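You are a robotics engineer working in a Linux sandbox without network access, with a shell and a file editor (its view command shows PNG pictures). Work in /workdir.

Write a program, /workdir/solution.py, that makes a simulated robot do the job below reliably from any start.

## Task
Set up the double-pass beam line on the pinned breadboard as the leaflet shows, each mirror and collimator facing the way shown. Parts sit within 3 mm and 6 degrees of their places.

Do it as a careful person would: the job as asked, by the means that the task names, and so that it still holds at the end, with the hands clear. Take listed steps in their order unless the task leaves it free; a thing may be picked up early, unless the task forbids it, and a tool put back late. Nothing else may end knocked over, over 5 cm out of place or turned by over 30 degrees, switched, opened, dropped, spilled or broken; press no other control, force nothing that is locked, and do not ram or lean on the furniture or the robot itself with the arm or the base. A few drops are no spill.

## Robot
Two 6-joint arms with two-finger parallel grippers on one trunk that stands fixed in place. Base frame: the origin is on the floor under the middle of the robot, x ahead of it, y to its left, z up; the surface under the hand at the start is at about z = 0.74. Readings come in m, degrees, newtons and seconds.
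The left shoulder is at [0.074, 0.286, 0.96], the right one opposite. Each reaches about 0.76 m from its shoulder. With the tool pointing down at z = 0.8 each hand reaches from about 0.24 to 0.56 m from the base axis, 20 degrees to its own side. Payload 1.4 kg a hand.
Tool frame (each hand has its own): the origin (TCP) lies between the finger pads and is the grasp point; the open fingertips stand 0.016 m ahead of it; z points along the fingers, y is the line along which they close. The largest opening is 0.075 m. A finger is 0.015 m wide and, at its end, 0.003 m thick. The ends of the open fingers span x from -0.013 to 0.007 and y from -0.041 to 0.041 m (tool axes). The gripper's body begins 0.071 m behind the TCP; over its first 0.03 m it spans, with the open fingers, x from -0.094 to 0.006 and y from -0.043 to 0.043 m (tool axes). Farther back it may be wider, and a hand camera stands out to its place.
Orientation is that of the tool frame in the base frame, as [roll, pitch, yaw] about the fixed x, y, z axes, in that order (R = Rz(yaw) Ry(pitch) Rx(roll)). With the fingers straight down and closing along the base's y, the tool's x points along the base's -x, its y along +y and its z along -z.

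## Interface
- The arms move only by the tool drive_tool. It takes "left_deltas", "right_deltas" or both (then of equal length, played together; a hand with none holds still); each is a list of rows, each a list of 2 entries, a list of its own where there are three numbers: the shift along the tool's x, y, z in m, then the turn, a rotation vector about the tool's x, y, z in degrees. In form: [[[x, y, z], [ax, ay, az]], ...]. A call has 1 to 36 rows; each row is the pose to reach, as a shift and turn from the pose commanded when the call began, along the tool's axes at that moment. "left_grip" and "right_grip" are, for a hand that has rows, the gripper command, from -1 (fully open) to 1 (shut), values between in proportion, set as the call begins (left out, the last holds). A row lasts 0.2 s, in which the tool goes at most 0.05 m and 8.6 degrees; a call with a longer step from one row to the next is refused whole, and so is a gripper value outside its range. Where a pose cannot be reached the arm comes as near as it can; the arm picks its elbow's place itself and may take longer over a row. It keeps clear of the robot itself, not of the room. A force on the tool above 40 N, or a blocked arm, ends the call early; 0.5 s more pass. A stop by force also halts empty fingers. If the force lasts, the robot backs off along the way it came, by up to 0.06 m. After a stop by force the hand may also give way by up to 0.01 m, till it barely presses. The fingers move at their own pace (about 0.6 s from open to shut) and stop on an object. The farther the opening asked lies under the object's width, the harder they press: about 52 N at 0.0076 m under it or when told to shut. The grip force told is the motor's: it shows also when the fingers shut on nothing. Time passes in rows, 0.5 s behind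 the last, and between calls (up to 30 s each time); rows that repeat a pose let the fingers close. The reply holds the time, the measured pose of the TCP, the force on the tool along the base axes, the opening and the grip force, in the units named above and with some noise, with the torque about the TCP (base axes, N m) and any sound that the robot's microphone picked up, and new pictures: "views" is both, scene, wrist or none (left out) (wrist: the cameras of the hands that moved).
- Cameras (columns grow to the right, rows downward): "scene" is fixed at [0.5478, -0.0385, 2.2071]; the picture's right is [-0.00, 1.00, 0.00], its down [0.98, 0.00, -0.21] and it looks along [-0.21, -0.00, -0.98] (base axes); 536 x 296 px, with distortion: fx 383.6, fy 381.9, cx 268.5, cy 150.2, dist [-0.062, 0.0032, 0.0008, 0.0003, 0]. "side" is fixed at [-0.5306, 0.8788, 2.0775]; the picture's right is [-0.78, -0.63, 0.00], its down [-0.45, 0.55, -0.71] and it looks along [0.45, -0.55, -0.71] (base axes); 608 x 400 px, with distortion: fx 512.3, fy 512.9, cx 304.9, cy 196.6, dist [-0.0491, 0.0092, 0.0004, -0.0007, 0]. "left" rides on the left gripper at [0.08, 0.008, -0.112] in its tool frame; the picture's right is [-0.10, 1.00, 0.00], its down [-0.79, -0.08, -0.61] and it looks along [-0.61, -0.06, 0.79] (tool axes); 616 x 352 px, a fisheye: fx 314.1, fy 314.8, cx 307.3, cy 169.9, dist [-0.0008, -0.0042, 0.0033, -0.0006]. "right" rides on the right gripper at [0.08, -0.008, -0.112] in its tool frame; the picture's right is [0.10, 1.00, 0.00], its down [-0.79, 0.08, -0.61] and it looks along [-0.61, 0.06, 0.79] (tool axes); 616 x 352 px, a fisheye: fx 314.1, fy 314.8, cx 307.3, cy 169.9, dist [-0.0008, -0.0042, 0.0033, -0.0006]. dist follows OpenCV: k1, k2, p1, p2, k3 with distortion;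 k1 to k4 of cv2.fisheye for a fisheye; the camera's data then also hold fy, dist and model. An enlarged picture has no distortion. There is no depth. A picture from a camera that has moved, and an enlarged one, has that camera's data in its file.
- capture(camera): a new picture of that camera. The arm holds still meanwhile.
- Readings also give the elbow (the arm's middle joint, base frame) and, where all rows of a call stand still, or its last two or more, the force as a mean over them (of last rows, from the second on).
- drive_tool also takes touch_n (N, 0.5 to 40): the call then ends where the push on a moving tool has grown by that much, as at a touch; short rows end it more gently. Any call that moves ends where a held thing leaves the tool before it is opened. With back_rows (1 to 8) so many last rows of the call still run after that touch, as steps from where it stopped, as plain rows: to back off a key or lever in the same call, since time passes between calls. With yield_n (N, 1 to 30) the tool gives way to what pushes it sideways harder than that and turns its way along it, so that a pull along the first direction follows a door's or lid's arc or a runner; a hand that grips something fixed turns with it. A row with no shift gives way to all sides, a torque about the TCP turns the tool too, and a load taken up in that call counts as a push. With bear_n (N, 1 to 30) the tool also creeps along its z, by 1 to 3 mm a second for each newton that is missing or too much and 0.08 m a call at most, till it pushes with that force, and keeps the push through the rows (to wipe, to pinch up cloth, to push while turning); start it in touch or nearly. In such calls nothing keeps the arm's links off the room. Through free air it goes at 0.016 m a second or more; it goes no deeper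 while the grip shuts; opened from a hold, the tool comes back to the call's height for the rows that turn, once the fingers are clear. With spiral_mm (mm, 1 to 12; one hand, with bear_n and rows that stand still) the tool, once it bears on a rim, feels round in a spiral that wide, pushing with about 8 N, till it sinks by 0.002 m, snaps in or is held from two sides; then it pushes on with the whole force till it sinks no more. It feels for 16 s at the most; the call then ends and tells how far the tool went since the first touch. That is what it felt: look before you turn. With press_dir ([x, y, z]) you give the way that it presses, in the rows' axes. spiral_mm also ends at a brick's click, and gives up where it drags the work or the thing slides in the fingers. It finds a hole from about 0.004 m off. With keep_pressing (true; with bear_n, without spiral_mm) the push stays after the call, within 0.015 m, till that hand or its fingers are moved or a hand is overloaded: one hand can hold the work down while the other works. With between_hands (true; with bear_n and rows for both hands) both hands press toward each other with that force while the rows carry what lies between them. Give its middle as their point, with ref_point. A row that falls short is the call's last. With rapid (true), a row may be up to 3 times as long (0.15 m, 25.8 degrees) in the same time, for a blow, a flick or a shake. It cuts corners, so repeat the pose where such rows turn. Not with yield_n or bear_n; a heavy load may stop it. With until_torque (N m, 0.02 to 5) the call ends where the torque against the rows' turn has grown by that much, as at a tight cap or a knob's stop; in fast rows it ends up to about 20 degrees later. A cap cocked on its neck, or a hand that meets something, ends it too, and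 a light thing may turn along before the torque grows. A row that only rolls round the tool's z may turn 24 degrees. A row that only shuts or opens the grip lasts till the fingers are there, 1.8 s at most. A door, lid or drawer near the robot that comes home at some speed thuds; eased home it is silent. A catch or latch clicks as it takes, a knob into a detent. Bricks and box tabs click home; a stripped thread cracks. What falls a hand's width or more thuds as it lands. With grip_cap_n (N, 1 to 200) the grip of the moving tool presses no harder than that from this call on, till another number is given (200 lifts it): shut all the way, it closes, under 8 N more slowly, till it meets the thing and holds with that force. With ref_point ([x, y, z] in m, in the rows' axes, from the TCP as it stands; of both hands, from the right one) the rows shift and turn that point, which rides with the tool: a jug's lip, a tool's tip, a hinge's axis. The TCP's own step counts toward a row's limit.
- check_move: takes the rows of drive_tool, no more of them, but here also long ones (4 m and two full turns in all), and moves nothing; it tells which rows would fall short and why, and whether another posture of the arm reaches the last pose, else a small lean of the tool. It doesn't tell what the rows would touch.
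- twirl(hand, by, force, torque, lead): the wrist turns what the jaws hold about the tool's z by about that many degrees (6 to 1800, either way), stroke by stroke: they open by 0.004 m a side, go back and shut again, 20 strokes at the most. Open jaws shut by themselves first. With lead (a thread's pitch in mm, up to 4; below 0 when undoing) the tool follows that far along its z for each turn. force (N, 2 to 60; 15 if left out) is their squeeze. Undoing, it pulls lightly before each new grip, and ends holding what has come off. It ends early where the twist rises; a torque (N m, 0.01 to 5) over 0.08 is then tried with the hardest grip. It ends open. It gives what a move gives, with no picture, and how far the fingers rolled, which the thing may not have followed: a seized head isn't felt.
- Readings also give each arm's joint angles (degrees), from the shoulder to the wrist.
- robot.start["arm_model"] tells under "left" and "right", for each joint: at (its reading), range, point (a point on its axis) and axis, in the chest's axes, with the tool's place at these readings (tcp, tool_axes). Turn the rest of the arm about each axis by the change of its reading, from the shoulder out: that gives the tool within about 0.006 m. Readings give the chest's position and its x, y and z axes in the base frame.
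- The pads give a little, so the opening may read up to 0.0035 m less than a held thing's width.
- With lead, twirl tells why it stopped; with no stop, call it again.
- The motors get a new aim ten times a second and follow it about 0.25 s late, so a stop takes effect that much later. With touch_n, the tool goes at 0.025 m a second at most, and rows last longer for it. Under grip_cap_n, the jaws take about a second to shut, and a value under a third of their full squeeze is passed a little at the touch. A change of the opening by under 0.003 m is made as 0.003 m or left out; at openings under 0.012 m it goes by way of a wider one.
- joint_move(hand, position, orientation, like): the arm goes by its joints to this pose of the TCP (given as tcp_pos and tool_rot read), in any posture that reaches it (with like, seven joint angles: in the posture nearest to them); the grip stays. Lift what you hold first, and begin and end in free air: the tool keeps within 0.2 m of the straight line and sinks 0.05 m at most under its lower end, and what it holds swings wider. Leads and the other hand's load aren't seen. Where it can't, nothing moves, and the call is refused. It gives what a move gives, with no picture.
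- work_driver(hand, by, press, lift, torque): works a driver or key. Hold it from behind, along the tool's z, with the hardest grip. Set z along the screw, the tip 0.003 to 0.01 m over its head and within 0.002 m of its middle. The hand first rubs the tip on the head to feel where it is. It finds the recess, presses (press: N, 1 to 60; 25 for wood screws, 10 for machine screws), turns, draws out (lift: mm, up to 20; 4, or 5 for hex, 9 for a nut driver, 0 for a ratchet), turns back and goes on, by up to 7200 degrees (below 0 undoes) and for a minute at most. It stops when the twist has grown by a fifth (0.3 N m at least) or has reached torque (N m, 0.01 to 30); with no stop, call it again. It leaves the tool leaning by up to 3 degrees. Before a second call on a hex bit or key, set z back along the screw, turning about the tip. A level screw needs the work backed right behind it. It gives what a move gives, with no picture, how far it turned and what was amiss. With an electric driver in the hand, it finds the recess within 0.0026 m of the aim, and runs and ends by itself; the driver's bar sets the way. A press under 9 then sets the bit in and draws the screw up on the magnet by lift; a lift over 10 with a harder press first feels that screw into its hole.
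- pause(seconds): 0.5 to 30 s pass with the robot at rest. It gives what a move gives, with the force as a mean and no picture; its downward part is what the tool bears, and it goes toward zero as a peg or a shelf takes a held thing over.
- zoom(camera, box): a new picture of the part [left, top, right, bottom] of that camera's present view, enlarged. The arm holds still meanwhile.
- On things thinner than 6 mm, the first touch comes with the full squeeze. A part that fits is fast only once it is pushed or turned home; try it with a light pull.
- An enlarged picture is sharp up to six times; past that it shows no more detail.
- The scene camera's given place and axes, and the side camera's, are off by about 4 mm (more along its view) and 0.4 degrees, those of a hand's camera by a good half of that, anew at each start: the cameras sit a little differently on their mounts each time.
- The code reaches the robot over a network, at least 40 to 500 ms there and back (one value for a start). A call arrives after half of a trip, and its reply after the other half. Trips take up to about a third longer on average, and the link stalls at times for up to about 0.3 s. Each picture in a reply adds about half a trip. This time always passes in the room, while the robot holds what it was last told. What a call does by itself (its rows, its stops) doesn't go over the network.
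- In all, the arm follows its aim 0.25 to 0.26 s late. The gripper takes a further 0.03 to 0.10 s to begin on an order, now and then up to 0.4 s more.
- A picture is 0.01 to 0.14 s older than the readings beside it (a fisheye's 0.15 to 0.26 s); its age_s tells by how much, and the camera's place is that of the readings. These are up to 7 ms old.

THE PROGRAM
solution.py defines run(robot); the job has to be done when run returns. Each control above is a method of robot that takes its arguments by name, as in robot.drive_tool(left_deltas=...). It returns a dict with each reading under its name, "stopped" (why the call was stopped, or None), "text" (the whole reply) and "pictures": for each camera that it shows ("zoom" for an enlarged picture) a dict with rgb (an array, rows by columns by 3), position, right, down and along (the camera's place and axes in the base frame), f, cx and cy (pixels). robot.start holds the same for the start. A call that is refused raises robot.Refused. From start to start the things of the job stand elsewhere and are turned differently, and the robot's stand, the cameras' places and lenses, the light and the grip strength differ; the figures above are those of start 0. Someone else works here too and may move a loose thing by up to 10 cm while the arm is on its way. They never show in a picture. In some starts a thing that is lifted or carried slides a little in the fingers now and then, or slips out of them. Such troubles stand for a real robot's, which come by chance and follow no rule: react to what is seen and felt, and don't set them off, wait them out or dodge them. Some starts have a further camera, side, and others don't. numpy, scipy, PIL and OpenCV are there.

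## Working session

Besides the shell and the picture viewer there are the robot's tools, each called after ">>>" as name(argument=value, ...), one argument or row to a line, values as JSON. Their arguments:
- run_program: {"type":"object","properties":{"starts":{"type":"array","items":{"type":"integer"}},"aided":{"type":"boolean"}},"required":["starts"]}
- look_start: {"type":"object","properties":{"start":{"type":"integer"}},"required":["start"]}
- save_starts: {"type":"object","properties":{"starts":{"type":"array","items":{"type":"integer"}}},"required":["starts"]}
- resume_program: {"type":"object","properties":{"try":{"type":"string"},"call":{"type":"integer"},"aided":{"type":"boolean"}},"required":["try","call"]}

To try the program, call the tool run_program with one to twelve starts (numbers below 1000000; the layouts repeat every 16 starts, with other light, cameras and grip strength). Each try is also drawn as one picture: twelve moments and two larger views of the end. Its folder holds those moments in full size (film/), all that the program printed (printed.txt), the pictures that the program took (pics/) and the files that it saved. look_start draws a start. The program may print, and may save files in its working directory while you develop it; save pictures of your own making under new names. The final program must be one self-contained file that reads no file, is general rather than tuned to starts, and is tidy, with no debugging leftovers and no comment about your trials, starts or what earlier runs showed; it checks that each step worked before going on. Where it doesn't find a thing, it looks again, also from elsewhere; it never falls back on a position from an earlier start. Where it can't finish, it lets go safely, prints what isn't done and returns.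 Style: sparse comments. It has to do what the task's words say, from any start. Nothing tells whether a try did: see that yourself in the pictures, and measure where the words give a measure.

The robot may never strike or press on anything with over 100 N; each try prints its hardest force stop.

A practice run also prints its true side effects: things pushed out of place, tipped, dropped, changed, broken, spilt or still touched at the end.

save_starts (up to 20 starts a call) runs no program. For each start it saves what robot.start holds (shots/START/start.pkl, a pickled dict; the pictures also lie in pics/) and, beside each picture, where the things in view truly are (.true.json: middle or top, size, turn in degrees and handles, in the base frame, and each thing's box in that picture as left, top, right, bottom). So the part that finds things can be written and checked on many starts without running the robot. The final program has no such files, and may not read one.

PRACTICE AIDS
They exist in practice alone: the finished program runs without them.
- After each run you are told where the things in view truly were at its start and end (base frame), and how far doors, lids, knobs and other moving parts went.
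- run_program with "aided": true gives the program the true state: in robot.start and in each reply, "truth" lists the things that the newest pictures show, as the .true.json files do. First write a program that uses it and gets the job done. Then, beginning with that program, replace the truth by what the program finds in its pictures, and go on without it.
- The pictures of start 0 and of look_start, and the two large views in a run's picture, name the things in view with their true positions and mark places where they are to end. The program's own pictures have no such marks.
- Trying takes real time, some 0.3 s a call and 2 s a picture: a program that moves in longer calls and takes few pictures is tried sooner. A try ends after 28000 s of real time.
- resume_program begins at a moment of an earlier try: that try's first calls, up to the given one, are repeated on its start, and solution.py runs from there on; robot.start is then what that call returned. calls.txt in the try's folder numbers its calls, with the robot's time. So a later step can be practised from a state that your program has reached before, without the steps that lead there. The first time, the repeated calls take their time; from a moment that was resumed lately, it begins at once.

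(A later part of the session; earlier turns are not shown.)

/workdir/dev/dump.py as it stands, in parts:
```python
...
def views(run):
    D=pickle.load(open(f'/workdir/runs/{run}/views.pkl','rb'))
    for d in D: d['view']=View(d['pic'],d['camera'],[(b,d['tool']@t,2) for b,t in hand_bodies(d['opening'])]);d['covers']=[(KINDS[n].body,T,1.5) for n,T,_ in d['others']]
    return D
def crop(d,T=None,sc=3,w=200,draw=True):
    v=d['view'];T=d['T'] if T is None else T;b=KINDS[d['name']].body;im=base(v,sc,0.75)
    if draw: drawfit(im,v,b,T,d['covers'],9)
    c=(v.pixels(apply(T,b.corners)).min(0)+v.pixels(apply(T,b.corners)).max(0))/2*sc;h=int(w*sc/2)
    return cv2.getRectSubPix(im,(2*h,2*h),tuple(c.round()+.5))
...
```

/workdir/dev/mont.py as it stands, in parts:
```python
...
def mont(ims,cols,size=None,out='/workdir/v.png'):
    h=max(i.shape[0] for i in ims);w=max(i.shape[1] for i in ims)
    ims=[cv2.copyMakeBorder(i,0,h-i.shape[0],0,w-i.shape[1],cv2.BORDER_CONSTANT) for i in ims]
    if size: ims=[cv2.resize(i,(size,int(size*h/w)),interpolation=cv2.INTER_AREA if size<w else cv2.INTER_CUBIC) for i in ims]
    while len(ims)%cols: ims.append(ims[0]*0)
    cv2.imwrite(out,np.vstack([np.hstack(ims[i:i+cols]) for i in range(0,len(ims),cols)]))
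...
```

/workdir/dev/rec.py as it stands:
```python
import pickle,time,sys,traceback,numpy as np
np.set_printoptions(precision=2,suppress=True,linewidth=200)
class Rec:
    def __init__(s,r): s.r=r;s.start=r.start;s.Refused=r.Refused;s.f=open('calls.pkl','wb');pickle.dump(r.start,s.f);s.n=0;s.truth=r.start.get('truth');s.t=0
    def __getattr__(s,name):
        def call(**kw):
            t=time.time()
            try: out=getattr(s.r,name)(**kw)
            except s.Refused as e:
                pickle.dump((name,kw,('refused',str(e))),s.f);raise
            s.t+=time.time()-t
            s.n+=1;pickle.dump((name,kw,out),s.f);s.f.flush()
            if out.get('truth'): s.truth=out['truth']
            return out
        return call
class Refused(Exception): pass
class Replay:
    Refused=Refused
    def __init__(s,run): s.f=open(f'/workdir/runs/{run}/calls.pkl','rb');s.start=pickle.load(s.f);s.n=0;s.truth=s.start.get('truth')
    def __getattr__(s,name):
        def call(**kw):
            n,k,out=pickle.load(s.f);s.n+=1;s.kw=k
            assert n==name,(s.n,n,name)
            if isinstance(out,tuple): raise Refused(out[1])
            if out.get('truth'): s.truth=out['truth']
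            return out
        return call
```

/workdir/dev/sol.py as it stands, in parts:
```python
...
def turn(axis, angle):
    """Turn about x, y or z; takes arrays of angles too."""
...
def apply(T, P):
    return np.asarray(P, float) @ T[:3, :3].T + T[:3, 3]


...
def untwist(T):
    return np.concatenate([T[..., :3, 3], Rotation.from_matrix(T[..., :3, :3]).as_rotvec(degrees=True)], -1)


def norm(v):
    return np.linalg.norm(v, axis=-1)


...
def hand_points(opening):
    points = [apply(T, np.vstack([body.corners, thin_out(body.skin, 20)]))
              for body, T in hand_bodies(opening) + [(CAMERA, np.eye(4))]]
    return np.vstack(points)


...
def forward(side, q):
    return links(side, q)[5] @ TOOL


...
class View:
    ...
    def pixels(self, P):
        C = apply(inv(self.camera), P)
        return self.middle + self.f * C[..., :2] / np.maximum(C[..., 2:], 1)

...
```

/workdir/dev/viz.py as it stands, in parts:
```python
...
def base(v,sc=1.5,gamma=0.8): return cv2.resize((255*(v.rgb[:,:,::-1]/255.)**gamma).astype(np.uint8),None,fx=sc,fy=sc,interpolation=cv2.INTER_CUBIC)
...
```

```bash
cd /workdir; cat runs/015_start12/log.txt | cut -c1-170 | sed -n 1,75p; cat dev/viz.py dev/mont.py; ls runs/015_start12 runs/016_start12 | head -40
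```

```text
[30 67s] cal right [-0.05  0.08 -0.39  2.96 -0.27 -3.12] [ 0.12  0.07 -0.13 -0.32 -0.12 -0.14] [0.24 0.32 0.14 0.03 0.05 0.03]
[56 136s] cal left [-0.29  0.   -0.1   3.56 -0.09 -0.53] [-0.16  2.58 -3.64 -0.18 -0.07 -0.04] [0.46 0.64 0.27 0.03 0.08 0.07]
[59 146s] leaflet [160. -90. -10.   0.   0.   1.]
[105 194s] survey missing [] [('isolat', -161, 64, 145, 0.7), ('yellow', -40, -264, -89, 0.73), ('modula', -168, -147, 10, 0.69), ('iris', -228, 203, 154, 0.61), ('output
[105 204s] 
== CARRY isolator>1 l c0.4 tilt10/10 w28 room72/50
[108 216s]  sight isolator 0.69 [-0.11  4.18 -2.13  1.95  1.32  1.17] z -12.5
[109 220s]  lower err [-0.   -0.17  0.83 -0.64  0.6   0.14] mm [-0.08  3.13 -1.76]
[110 221s]  sight isolator 0.73 [-0.13  0.27 -0.6   1.54 -0.71 -0.35] z -13.1
[112 226s]  lower err [-0.11  0.12  0.29  0.05  0.27 -0.17] mm [-0.23  2.87 -1.74]
[113 227s]  sight isolator 0.75 [-0.14 -0.54  0.55  0.43 -0.14 -0.04] z -12.5
[115 232s]  lower err [ 0.22 -0.06  0.2  -0.05  0.07  0.04] mm [-1.58  0.1  -0.37]
[116 233s]  sight isolator 0.75 [ 0.6   1.11 -0.56 -0.07 -0.16 -0.23] z -13.0
[117 234s]  grip 0 -> 27.4
[120 247s]  load 0.69 moved [-3.05  0.04  4.51  0.13  8.94 -0.02]
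[121 252s]  lower err [-0.07  0.22  0.57  0.65 -0.24  0.01] mm [-5.65  3.26 -4.7 ]
[122 253s]  load 0.77 moved [ 3.38 -0.27 -1.41 -0.47 -4.89 -0.1 ]
[122 253s]  board ('0.96 n221', [0.17, 1.23, -0.43, 0.14, 0.09, 0.04], [0.16, 0.1, 0.18, 0.09, 0.1, 0.09])
[122 253s]  off goal [-1.53 -4.67  9.08  4.18  0.47  0.21] corr [-0.17 -0.86  0.07]
[124 261s]  lower err [ 0.1  -0.16  0.68 -0.44  0.14  0.1 ] mm [-1.49  0.27 -1.62]
[125 262s]  load 0.79 moved [ 0.23 -0.3  -0.26 -0.56 -0.32 -0.35]
[125 262s]  board ('0.93 n227', [0.19, -0.06, -0.51, 0.09, -0.04, -0.07], [0.16, 0.1, 0.2, 0.1, 0.11, 0.08])
[125 262s]  off goal [-0.45  0.14 11.4   0.76  0.3   0.6 ] corr [-0.23  0.11  0.2 ]
[127 271s]  lower err [-0.08 -0.16 -0.21 -0.02 -0.14  0.06] mm [ 1.55 -0.6   2.24]
[128 271s]  load 0.80 moved [0.07 0.02 0.14 0.1  0.04 0.22]
[128 272s]  board ('0.93 n252', [0.78, 0.93, -0.6, 0.06, 0.0, 0.1], [0.14, 0.08, 0.19, 0.09, 0.11, 0.08])
[128 272s]  off goal [ 3.05  3.19 14.81  0.8  -0.66 -0.29] corr [-0.49 -0.84  0.38]
[130 280s]  lower err [ 0.18  0.07 -0.16  0.44  0.13  0.1 ] mm [-1.55 -0.52  0.04]
[131 281s]  load 0.78 moved [ 0.33  0.07 -0.19 -0.04 -0.47 -0.25]
[131 281s]  board ('0.92 n231', [-0.91, -0.85, -0.48, 0.05, 0.01, -0.15], [0.16, 0.1, 0.22, 0.1, 0.12, 0.09])
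[131 281s]  off goal [-0.53  1.05 12.73  0.77 -0.06  0.44] corr [0.42 0.69 0.3 ]
[133 289s]  lower err [-0.09  0.01 -0.05 -0.06 -0.1  -0.08] mm [0.64 0.18 0.16]
[134 290s]  load 0.80 moved [-0.15 -0.04  0.21  0.06  0.24  0.28]
[134 290s]  board ('0.93 n244', [-0.03, 0.05, -0.4, 0.03, 0.01, -0.04], [0.14, 0.09, 0.2, 0.09, 0.11, 0.08])
[134 290s]  off goal [ 1.77  1.96 12.45  0.34 -0.38 -0.39] corr [-0.06 -0.01  0.29]
[136 296s]  load 0.78 moved [-0.19 -0.01  0.17  0.02  0.07  0.18]
[136 296s]  board ('0.94 n217', [-0.23, -0.19, -0.2, 0.01, 0.03, -0.06], [0.16, 0.1, 0.19, 0.1, 0.1, 0.08])
[136 296s]  off goal [ 0.13  1.43  1.23 -0.19  0.25 -0.48] corr [0.06 0.22 0.11]
[136 296s]  PRESS True
[137 297s]  grip 40 -> 39.3
[140 302s]  board ('0.93 n285', [0.0, 0.28, -0.49, 0.07, -0.02, -0.04], [0.13, 0.09, 0.23, 0.1, 0.12, 0.07])
[140 302s]  sight isolator 0.76 [ 0.48 -0.14 -1.59 -2.08 -0.25 -0.23] z -1.6
[140 302s]  JUDGE isolator 1 1 0.76
[140 307s] 
== CARRY holder>5 r c0.4 tilt10/10 w14 room28/46
[143 319s]  sight holder 0.29 [ 1.29 -0.35  1.75 -0.37 -1.41  0.58] z -8.5
[143 325s] 
== CARRY holder>5 r c0.4 tilt10/10 w14 room48/46
[146 337s]  sight holder 0.62 [ 1.25  0.49 -3.25  0.27 -0.14 -0.4 ] z -15.0
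[147 341s]  lower err [ 0.25  0.14  0.87 -0.4   0.3   0.4 ] mm [-5.58 -0.31 -2.86]
[148 342s]  sight holder 0.72 [0.4  0.06 2.1  1.9  0.05 0.43] z -12.9
[150 347s]  lower err [ 0.1  -0.06  0.48  0.17  0.01 -0.08] mm [-4.08  0.06 -1.08]
[151 348s]  sight holder 0.75 [-0.09  0.61 -0.06 -0.02 -0.04  0.17] z -12.9
[153 354s]  lower err [ 0.1  -0.02  0.18 -0.61 -0.    0.  ] mm [ 1.23  0.55 -0.41]
[154 355s]  sight holder 0.74 [-0.27 -0.1  -0.35  0.04  0.32  0.02] z -13.3
[155 356s]  grip 0 -> 13.1
[158 368s]  load 0.68 moved [-0.45  0.61  1.35  1.11  0.7   0.93]
[159 373s]  lower err [ 0.08 -0.28 -0.01 -0.1   0.05  0.17] mm [0.9  1.07 2.31]
[160 374s]  load 0.74 moved [ 0.65 -0.05 -1.78 -0.1  -0.65 -0.26]
[160 374s]  board ('0.98 n227', [0.46, 0.77, -0.29, 0.04, -0.1, 0.03], [0.06, 0.07, 0.13, 0.08, 0.1, 0.06])
[160 374s]  off goal [-1.21  1.99 16.44  1.5   0.41  0.14] corr [-0.41 -0.59  0.19]
[162 383s]  lower err [-0.23 -0.27 -0.25  0.09 -0.15 -0.06] mm [ 2.14 -0.81  3.28]
[163 384s]  load 0.71 moved [ 0.04 -0.09 -0.01 -0.05  0.01 -0.04]
[163 384s]  board ('0.98 n227', [0.41, -0.41, -0.14, 0.01, -0.03, -0.06], [0.06, 0.07, 0.13, 0.08, 0.11, 0.06])
[163 384s]  off goal [-1.22  4.29 15.54  0.96  0.61 -0.  ] corr [-0.32  0.35  0.1 ]
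[165 393s]  lower err [ 0.06 -0.36  0.47 -0.18  0.09  0.19] mm [-0.8   0.12  0.94]
[166 394s]  load 0.74 moved [-0.02  0.04  0.02 -0.05 -0.04 -0.03]
[166 394s]  board ('0.98 n222', [0.16, 0.05, -0.48, -0.04, -0.04, -0.02], [0.06, 0.08, 0.13, 0.09, 0.1, 0.06])
[166 394s]  off goal [-0.66  1.44 13.65  0.71  0.32 -0.12] corr [-0.13 -0.03  0.32]
[168 403s]  lower err [ 0.09  0.21 -0.23  0.08  0.09 -0.11] mm [ 0.05  0.47 -0.78]
[169 405s]  load 0.73 moved [ 0.02 -0.05  0.03 -0.01  0.08 -0.01]
[169 405s]  board ('0.98 n220', [0.26, 0.15, -0.2, -0.0, -0.06, 0.01], [0.06, 0.08, 0.13, 0.08, 0.1, 0.06])
[169 405s]  off goal [-1.06  1.81 11.49  0.46  0.1   0.17] corr [-0.24 -0.14  0.12]
[171 411s]  load 0.77 moved [ 0.03  0.01 -0.01 -0.11 -0.44 -0.08]
[171 411s]  board ('0.99 n206', [-0.2, 1.02, -0.05, 0.02, -0.03, 0.07], [0.07, 0.09, 0.13, 0.09, 0.1, 0.07])
import cv2,numpy as np,sol
from sol import *
from mont import mont
def base(v,sc=1.5,gamma=0.8): return cv2.resize((255*(v.rgb[:,:,::-1]/255.)**gamma).astype(np.uint8),None,fx=sc,fy=sc,interpolation=cv2.INTER_CUBIC)
def dots(im,v,U,cols,r=7):
    sc=im.shape[1]/v.size[0]
    for (x,y),c in zip(U,cols):
        if abs(x)<3000 and abs(y)<3000: cv2.circle(im,(int((x+.5)*sc*8-4),int((y+.5)*sc*8-4)),r,c,-1,cv2.LINE_AA,3)
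    return im
def drawfit(im,v,body,T,covers=(),r=7):
    E=v.edges_of(body,T,covers)
    if len(E[0])==0: return im
    o,w,J=v.edge_offsets(T,E,2);s=np.sqrt(w)*np.exp(-.5*(o/.9)**2)
    return dots(im,v,v.pixels(apply(T,E[0])),[(0,255,0) if k>.5 else (255,0,255) for k in s],r)
def label(im,t,y=18): cv2.putText(im,t,(5,y),0,.6,(0,0,0),4);cv2.putText(im,t,(5,y),0,.6,(0,255,255),1);return im
def loadviews(run):
    import pickle
    return [View(p,c,[(b,T@t,2.5) for b,t in hand_bodies(o)]) for p,c,T,o in pickle.load(open(f'/workdir/runs/{run}/views.pkl','rb'))]
import sys,cv2,numpy as np,glob
def mont(ims,cols,size=None,out='/workdir/v.png'):
    h=max(i.shape[0] for i in ims);w=max(i.shape[1] for i in ims)
    ims=[cv2.copyMakeBorder(i,0,h-i.shape[0],0,w-i.shape[1],cv2.BORDER_CONSTANT) for i in ims]
    if size: ims=[cv2.resize(i,(size,int(size*h/w)),interpolation=cv2.INTER_AREA if size<w else cv2.INTER_CUBIC) for i in ims]
    while len(ims)%cols: ims.append(ims[0]*0)
    cv2.imwrite(out,np.vstack([np.hstack(ims[i:i+cols]) for i in range(0,len(ims),cols)]))
if __name__=='__main__':
    cols=int(sys.argv[1]);size=int(sys.argv[2]);mont([cv2.imread(f) for f in sys.argv[3:]],cols,size)
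runs/015_start12:
calls.pkl
calls.txt
film
film.png
log.txt
pics
printed.txt
solution.py
views.pkl

runs/016_start12:
calls.txt
exp.pkl
film
film.png
pics
printed.txt
solution.py
```

View /workdir/start0/pics/000_side.png

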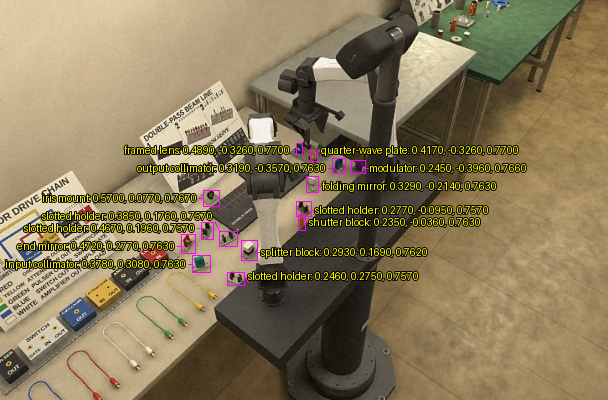

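```bash
cd /workdir/dev; export OMP_NUM_THREADS=1 OPENBLAS_NUM_THREADS=1; cat > t17.py <<'E'
from dump import *
D=views('015_start12')
S_=[d for d in D if d['what']=='seated']
ims=[]
for d in S_:
    G=[T@turn('z',a) for n,T in STATIONS if n==d['name'] for a in(0,180)]
    g=min(G,key=lambda g:norm(untwist(inv(g)@d['T'])))
    print(d['n'],d['name'],untwist(inv(g)@d['T']))
    ims+=[crop(d,g,sc=2.4,w=210)]
mont(ims,3)
E
python3 t17.py
```

```text
140 isolator [ 0.48 -0.14 -1.59 -2.08 -0.25 -0.23]
175 holder [-0.45  1.32 -2.14 -0.17  0.08  0.45]
205 holder [ 0.02 -1.52 -1.86  0.18  0.11  0.04]
229 iris [ 0.11 -0.2  -1.38 -0.74  0.5   0.06]
257 modulator [-0.22 -0.27 -0.47  0.02  0.11  0.16]
499 splitter [-0.24 -1.13  0.24 -1.32  0.18  0.24]
```

View /workdir/v.png

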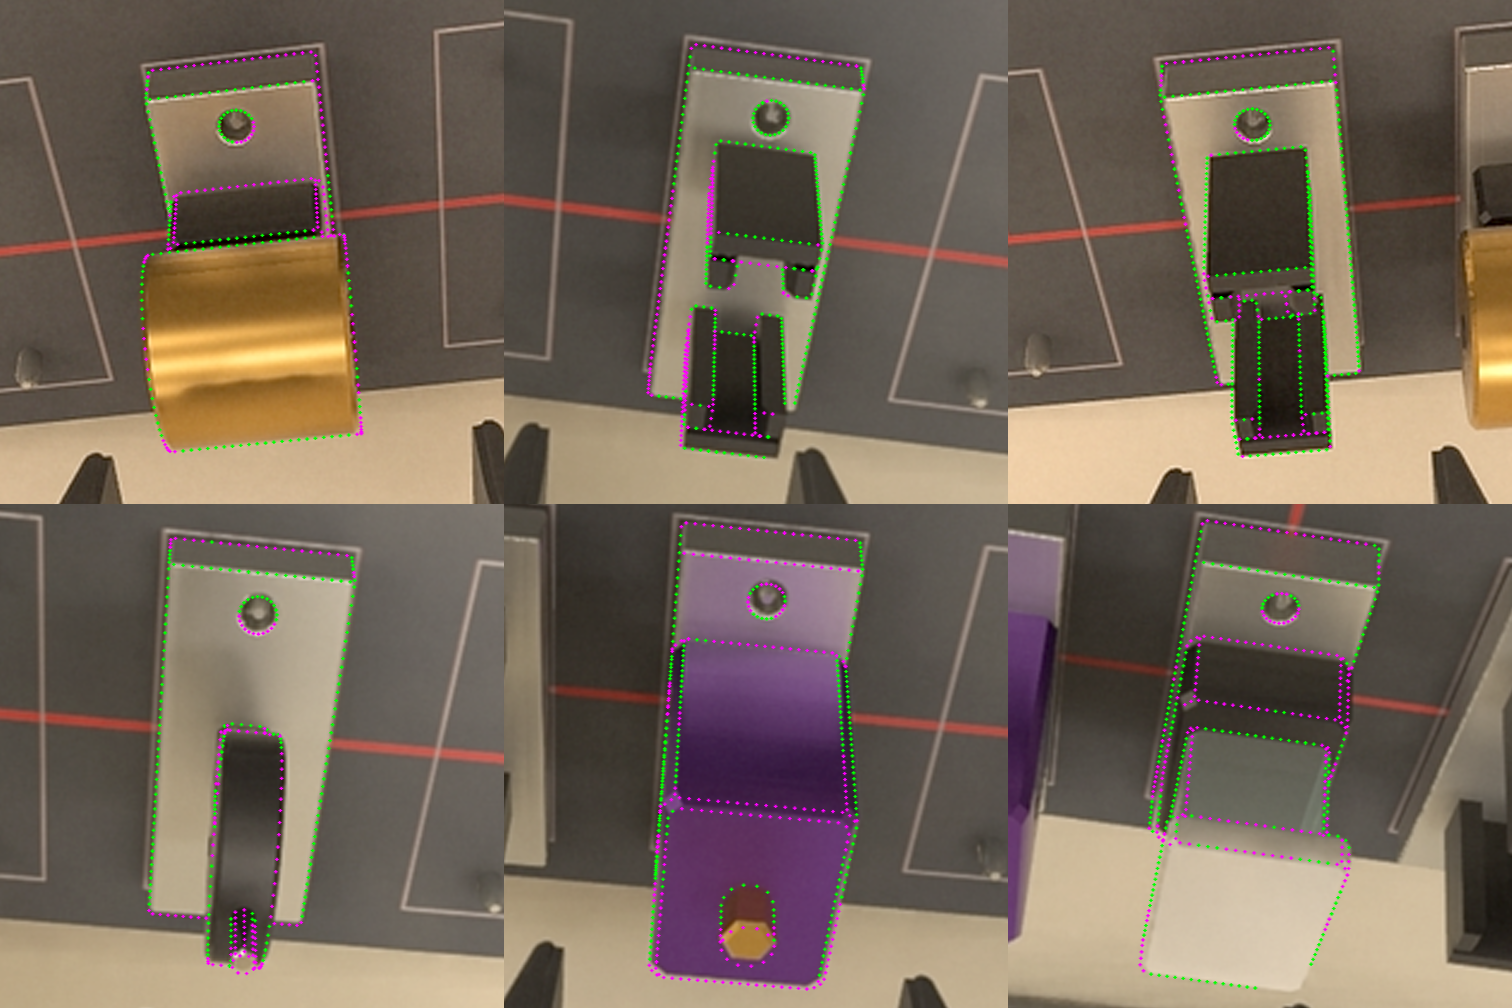

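```bash
cd /workdir/dev; export OMP_NUM_THREADS=1 OPENBLAS_NUM_THREADS=1; cat > t17.py <<'E'
from dump import *
D=views('015_start12')
H=[d for d in D if d['name']=='holder' and d['what']!='held']
print([(d['n'],d['what']) for d in H])
ims=[]
for d in H:
    if d['n'] not in (146,148,175,178,205,180): continue
    v=d['view'];im=base(v,5,0.5);c=v.pixels(apply(d['T'],(0,0,30)))*5
    ims.append(cv2.getRectSubPix(im,(500,700),tuple(c.round()+.5)))
mont(ims,3)
E
python3 t17.py
```

```text
[(143, 'loose'), (146, 'loose'), (148, 'loose'), (151, 'loose'), (154, 'loose'), (175, 'seated'), (179, 'loose'), (181, 'loose'), (184, 'loose'), (205, 'seated'), (449, 'loose'), (451, 'loose'), (454, 'loose'), (457, 'loose'), (460, 'loose')]
```

View /workdir/v.png

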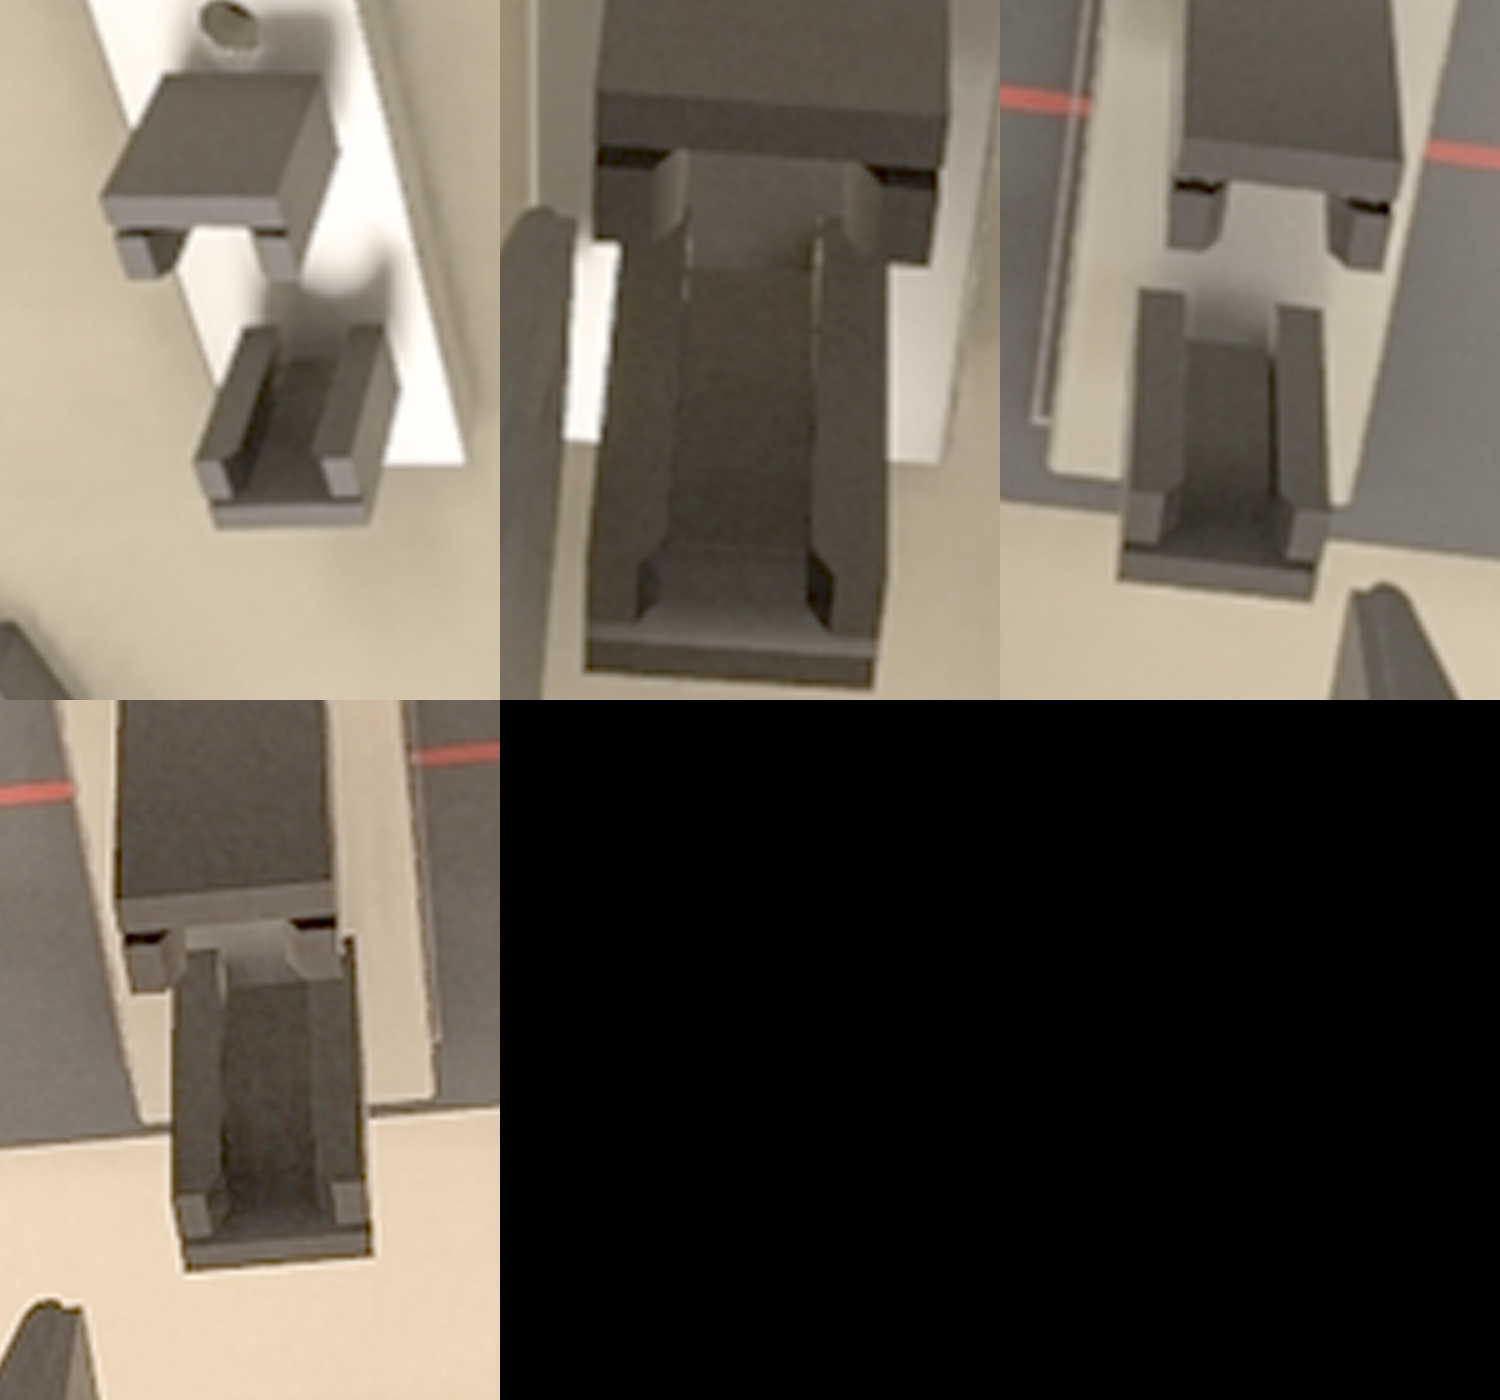

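```bash
cd /workdir/dev; cat ../runs/016_start12/solution.py | head -70; cat an9.py | head -40
```

```text
import sys; sys.path.insert(0,'/workdir/dev')
from rec import *
import sol
from sol import *
def run(robot):
    j=Job(robot);rng=np.random.default_rng(0);j.find_board();out=[];chk=[]
    def note(a,**k): out.append(dict(k,cmd=a.command.copy(),rep={n:v for n,v in last[0].items() if n.startswith(a.name)},side=a.side))
    last=[None]
    for a in j.arms:
        f=a.take
        a.take=(lambda f: lambda r:(last.__setitem__(0,r),f(r)))(f)
    for a,y,lean,yaw in((j.arms[0],-100,10,0),(j.arms[1],60,30,0),(j.arms[0],-40,10,70)):
        q0=a.solve(shift(0 if lean<20 else 30,y,110)@tool_down(yaw,lean))[0];j.travel(a,a.above(q0,40),0)
        L=np.where(ARRIVAL>0,a.lead[0],a.lead[1]);S=a.lead.mean(0);m=np.array([1,0,1,0,1,1.]);up=np.where(ARRIVAL<0,a.lead[0],a.lead[1])
        for v,(n,hold,prof) in enumerate([(5,2,'cos'),(2,3,4),(1,3,8),(10,2,2),(3,3,14)]):
            for k in range(7):
                q=q0+rng.uniform(-.3,.3,6);top=a.above(q,40);back=top-ARRIVAL*BACK_OFF*m
                a.send([back+up]*3+[back+L*m+up*(1-m)]+[back+(top-back)*(i+1)/n+L*m+S*(1-m) for i in range(n)]+[top+L*m+S*(1-m)]*hold)
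                note(a,kind='top',v=v,q=top,pose=y)
                lead=(S+.6*(L-S))*m+L*(1-m)
                if prof=='cos': path=a.line(top,q,.35)
                else: path=[top+(q-top)*s for s in (np.r_[.25,.5,.75,.8,.85,.9,.95,1] if prof==2 else np.linspace(0,1,round(40/prof)+1)[1:])]
                a.send([top+lead]+[p+lead for p in path]+[q+lead]*3)
                note(a,kind='low',v=v,q=q,pose=y)
                a.send([q+S+.6*(L-S)]*2)
                note(a,kind='park',v=v,q=q,pose=y)
                a.send([p+up*(1-m)+lead*m for p in a.line(q,top)])
    j.park()
    for a in j.arms:
        a.jump(backward(a.side,shift(380,200*a.side,900)@tool_down(0,10))[0]);n=0
        while n<150:
            T=shift(rng.uniform(170,340),a.side*rng.uniform(-150,420),rng.uniform(765,900))@tool_down(rng.uniform(-120,120),rng.uniform(-25,45));q,_=backward(a.side,T)
            if a.room(q)<3 or apply(T,hand_points(40))[:,0].min()>215: continue
            d=untwist(inv(forward(a.side,a.command))@T);n+=1
            r=robot.check_move(**{a.name+'_deltas':[[(d[:3]/1000).tolist(),d[3:].tolist()]]});chk.append((a.side,q,{k:v for k,v in r.items() if k!='pictures'}))
        a.jump(j.rest_angles(a))
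    pickle.dump((out,chk),open('exp.pkl','wb'))
from an3 import *
h='right'
run='007_start0'
b,O=pickle.load(open(f'cal_{run}.pkl','rb'));L=pickle.load(open(f'../runs/{run}/log.pkl','rb'))
q=lambda T:ik(h,T[:3,:3],T[:3,3])[0]
Z=[(q(pose(p=b)@inv(o['T'])@inv(X0[h])),q(o['cam']@inv(X0[h])),ik(h,*e['cmd'][h])[0],np.delete(e['read']['right_joint angles'],2)) for o,e in zip(O,L) if e['tag']=='step']
T,R,C,A=np.array(Z).transpose(1,0,2);T=T-(T-R).mean(0)
np.set_printoptions(precision=2,linewidth=250)
for n,X in(('cmd',C),('true',T),('pic',R),('ang',A)): print(n,' '.join(f'{v:.2f}' for v in (X[6:,2]-C[0,2])))
```

```bash
cd /workdir/dev; export OMP_NUM_THREADS=1 OPENBLAS_NUM_THREADS=1; cat > t18.py <<'E'
from rec import *
from sol import *
out,chk=pickle.load(open('../runs/016_start12/exp.pkl','rb'))
from collections import Counter
print(Counter(c[2]['text'][:25] for c in chk))
bad=np.array(['body' in c[2]['text'] or 'robot' in c[2]['text'] for c in chk]);print(bad.sum());print([c[2]['text'][:260] for c,b in zip(chk,bad) if b][:3])
P=np.array([apply(forward(s,q),hand_points(40)) for s,q,_ in chk])
best=[]
for x,z in product(range(110,160,5),range(800,880,7)):
    d=np.hypot(np.maximum(P[...,0]-x,0),np.maximum(P[...,2]-z,0)).min(1)
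    d2=np.maximum(P[...,0]-x,P[...,2]-z).min(1)
    best.append((int(((d2<=d2[bad].max())&~bad).sum()),x,z,round(d2[bad].max(),1)))
print(sorted(best)[:6])
for (s,q,r),p,b in zip(chk,P,bad):
    d=np.maximum(p[:,0]-135,p[:,2]-842);k=d.argmin()
    if b or d[k]<22: print(int(b),s,p[k].round(),d[k].round(),end=' | ')
E
python3 t18.py
```

```text
Counter({'every row is in reach': 262, 'right hand would fall sho': 20, 'left hand would fall shor': 18})
38
["right hand would fall short: row 1 (row 1: the arm would meet the robot's body; short by 0.005 m and 2.0 degrees; no clear posture reaches the last pose from here; it does with the tool turned by [1.0, 15.0, 4.0] degrees about the base axes)", "right hand would fall short: row 1 (row 1: the arm would meet the robot's body; short by 0.05 m and 7.0 degrees; no clear posture reaches the last pose from here; it does with the tool turned by [4.0, 15.0, 0.0] degrees about the base axes)", "right hand would fall short: row 1 (row 1: the arm would meet the robot's body; short by 0.012 m and 1.0 degrees; no clear posture reaches the last pose from here; it does with the tool turned by [-4.0, 14.0, 0.0] degrees about the base axes)"]
[(33, 135, 835, np.float64(29.2)), (34, 115, 814, np.float64(49.8)), (34, 120, 821, np.float64(44.2)), (34, 150, 849, np.float64(14.8)), (34, 155, 856, np.float64(9.2)), (36, 125, 828, np.float64(39.2))]
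1 -1 [ 147. -310.  843.] 12.0 | 1 -1 [ 92.  43. 836.] -6.0 | 1 -1 [149. -35. 849.] 14.0 | 1 -1 [145. 133. 855.] 13.0 | 1 -1 [ 148. -177.  851.] 13.0 | 1 -1 [133.  69. 833.] -2.0 | 1 -1 [ 155. -345.  841.] 20.0 | 1 -1 [126.  39. 864.] 22.0 | 1 -1 [152.  71. 825.] 17.0 | 1 -1 [ 141. -281.  858.] 16.0 | 1 -1 [149. 185. 850.] 14.0 | 1 -1 [ 129. -339.  831.] -6.0 | 1 -1 [121.  95. 831.] -11.0 | 1 -1 [153.   9. 844.] 18.0 | 1 -1 [ 101. -270.  861.] 19.0 | 1 -1 [ 143. -260.  858.] 16.0 | 1 -1 [156. -92. 847.] 21.0 | 0 -1 [148. 124. 856.] 14.0 | 0 -1 [ 143. -283.  847.] 8.0 | 0 -1 [ 151. -211.  856.] 16.0 | 1 -1 [148. -91. 840.] 13.0 | 0 -1 [143. -44. 849.] 8.0 | 1 -1 [ 147. -455.  857.] 15.0 | 0 -1 [152. -38. 839.] 17.0 | 0 -1 [153. 129. 840.] 18.0 | 1 -1 [ 122. -306.  862.] 20.0 | 0 1 [140. 457. 843.] 5.0 | 0 1 [142. -10. 827.] 7.0 | 1 1 [145. -18. 852.] 10.0 | 0 1 [151. 258. 861.] 19.0 | 0 1 [148. 248. 858.] 16.0 | 1 1 [140. -59. 863.] 21.0 | 1 1 [136.  40. 832.] 1.0 | 1 1 [134. 260. 851.] 9.0 | 0 1 [148. 446. 853.] 13.0 | 1 1 [164. 186. 858.] 29.0 | 0 1 [152.  30. 860.] 18.0 | 1 1 [ 95. 444. 814.] -28.0 | 1 1 [155. 403. 849.] 20.0 | 1 1 [133.  40. 836.] -2.0 | 0 1 [153. 216. 864.] 22.0 | 1 1 [ 153. -149.  852.] 18.0 | 1 1 [144. 219. 861.] 19.0 | 1 1 [130.  90. 850.] 8.0 | 1 1 [106.  25. 831.] -11.0 | 1 1 [124. 311. 857.] 15.0 | 1 1 [ 91.  75. 812.] -30.0 | 1 1 [163. 260. 862.] 28.0 | 0 1 [148. 144. 857.] 15.0 | 0 1 [153. -27. 858.] 18.0 | 1 1 [141. 280. 837.] 6.0 | 0 1 [ 148. -104.  854.] 13.0 | 1 1 [140. 112. 841.] 5.0 | 0 1 [ 152. -114.  857.] 17.0 | 1 1 [100. 105. 801.] -35.0 | 0 1 [152. 121. 853.] 17.0 | 0 1 [155. 317. 831.] 20.0 | 
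```

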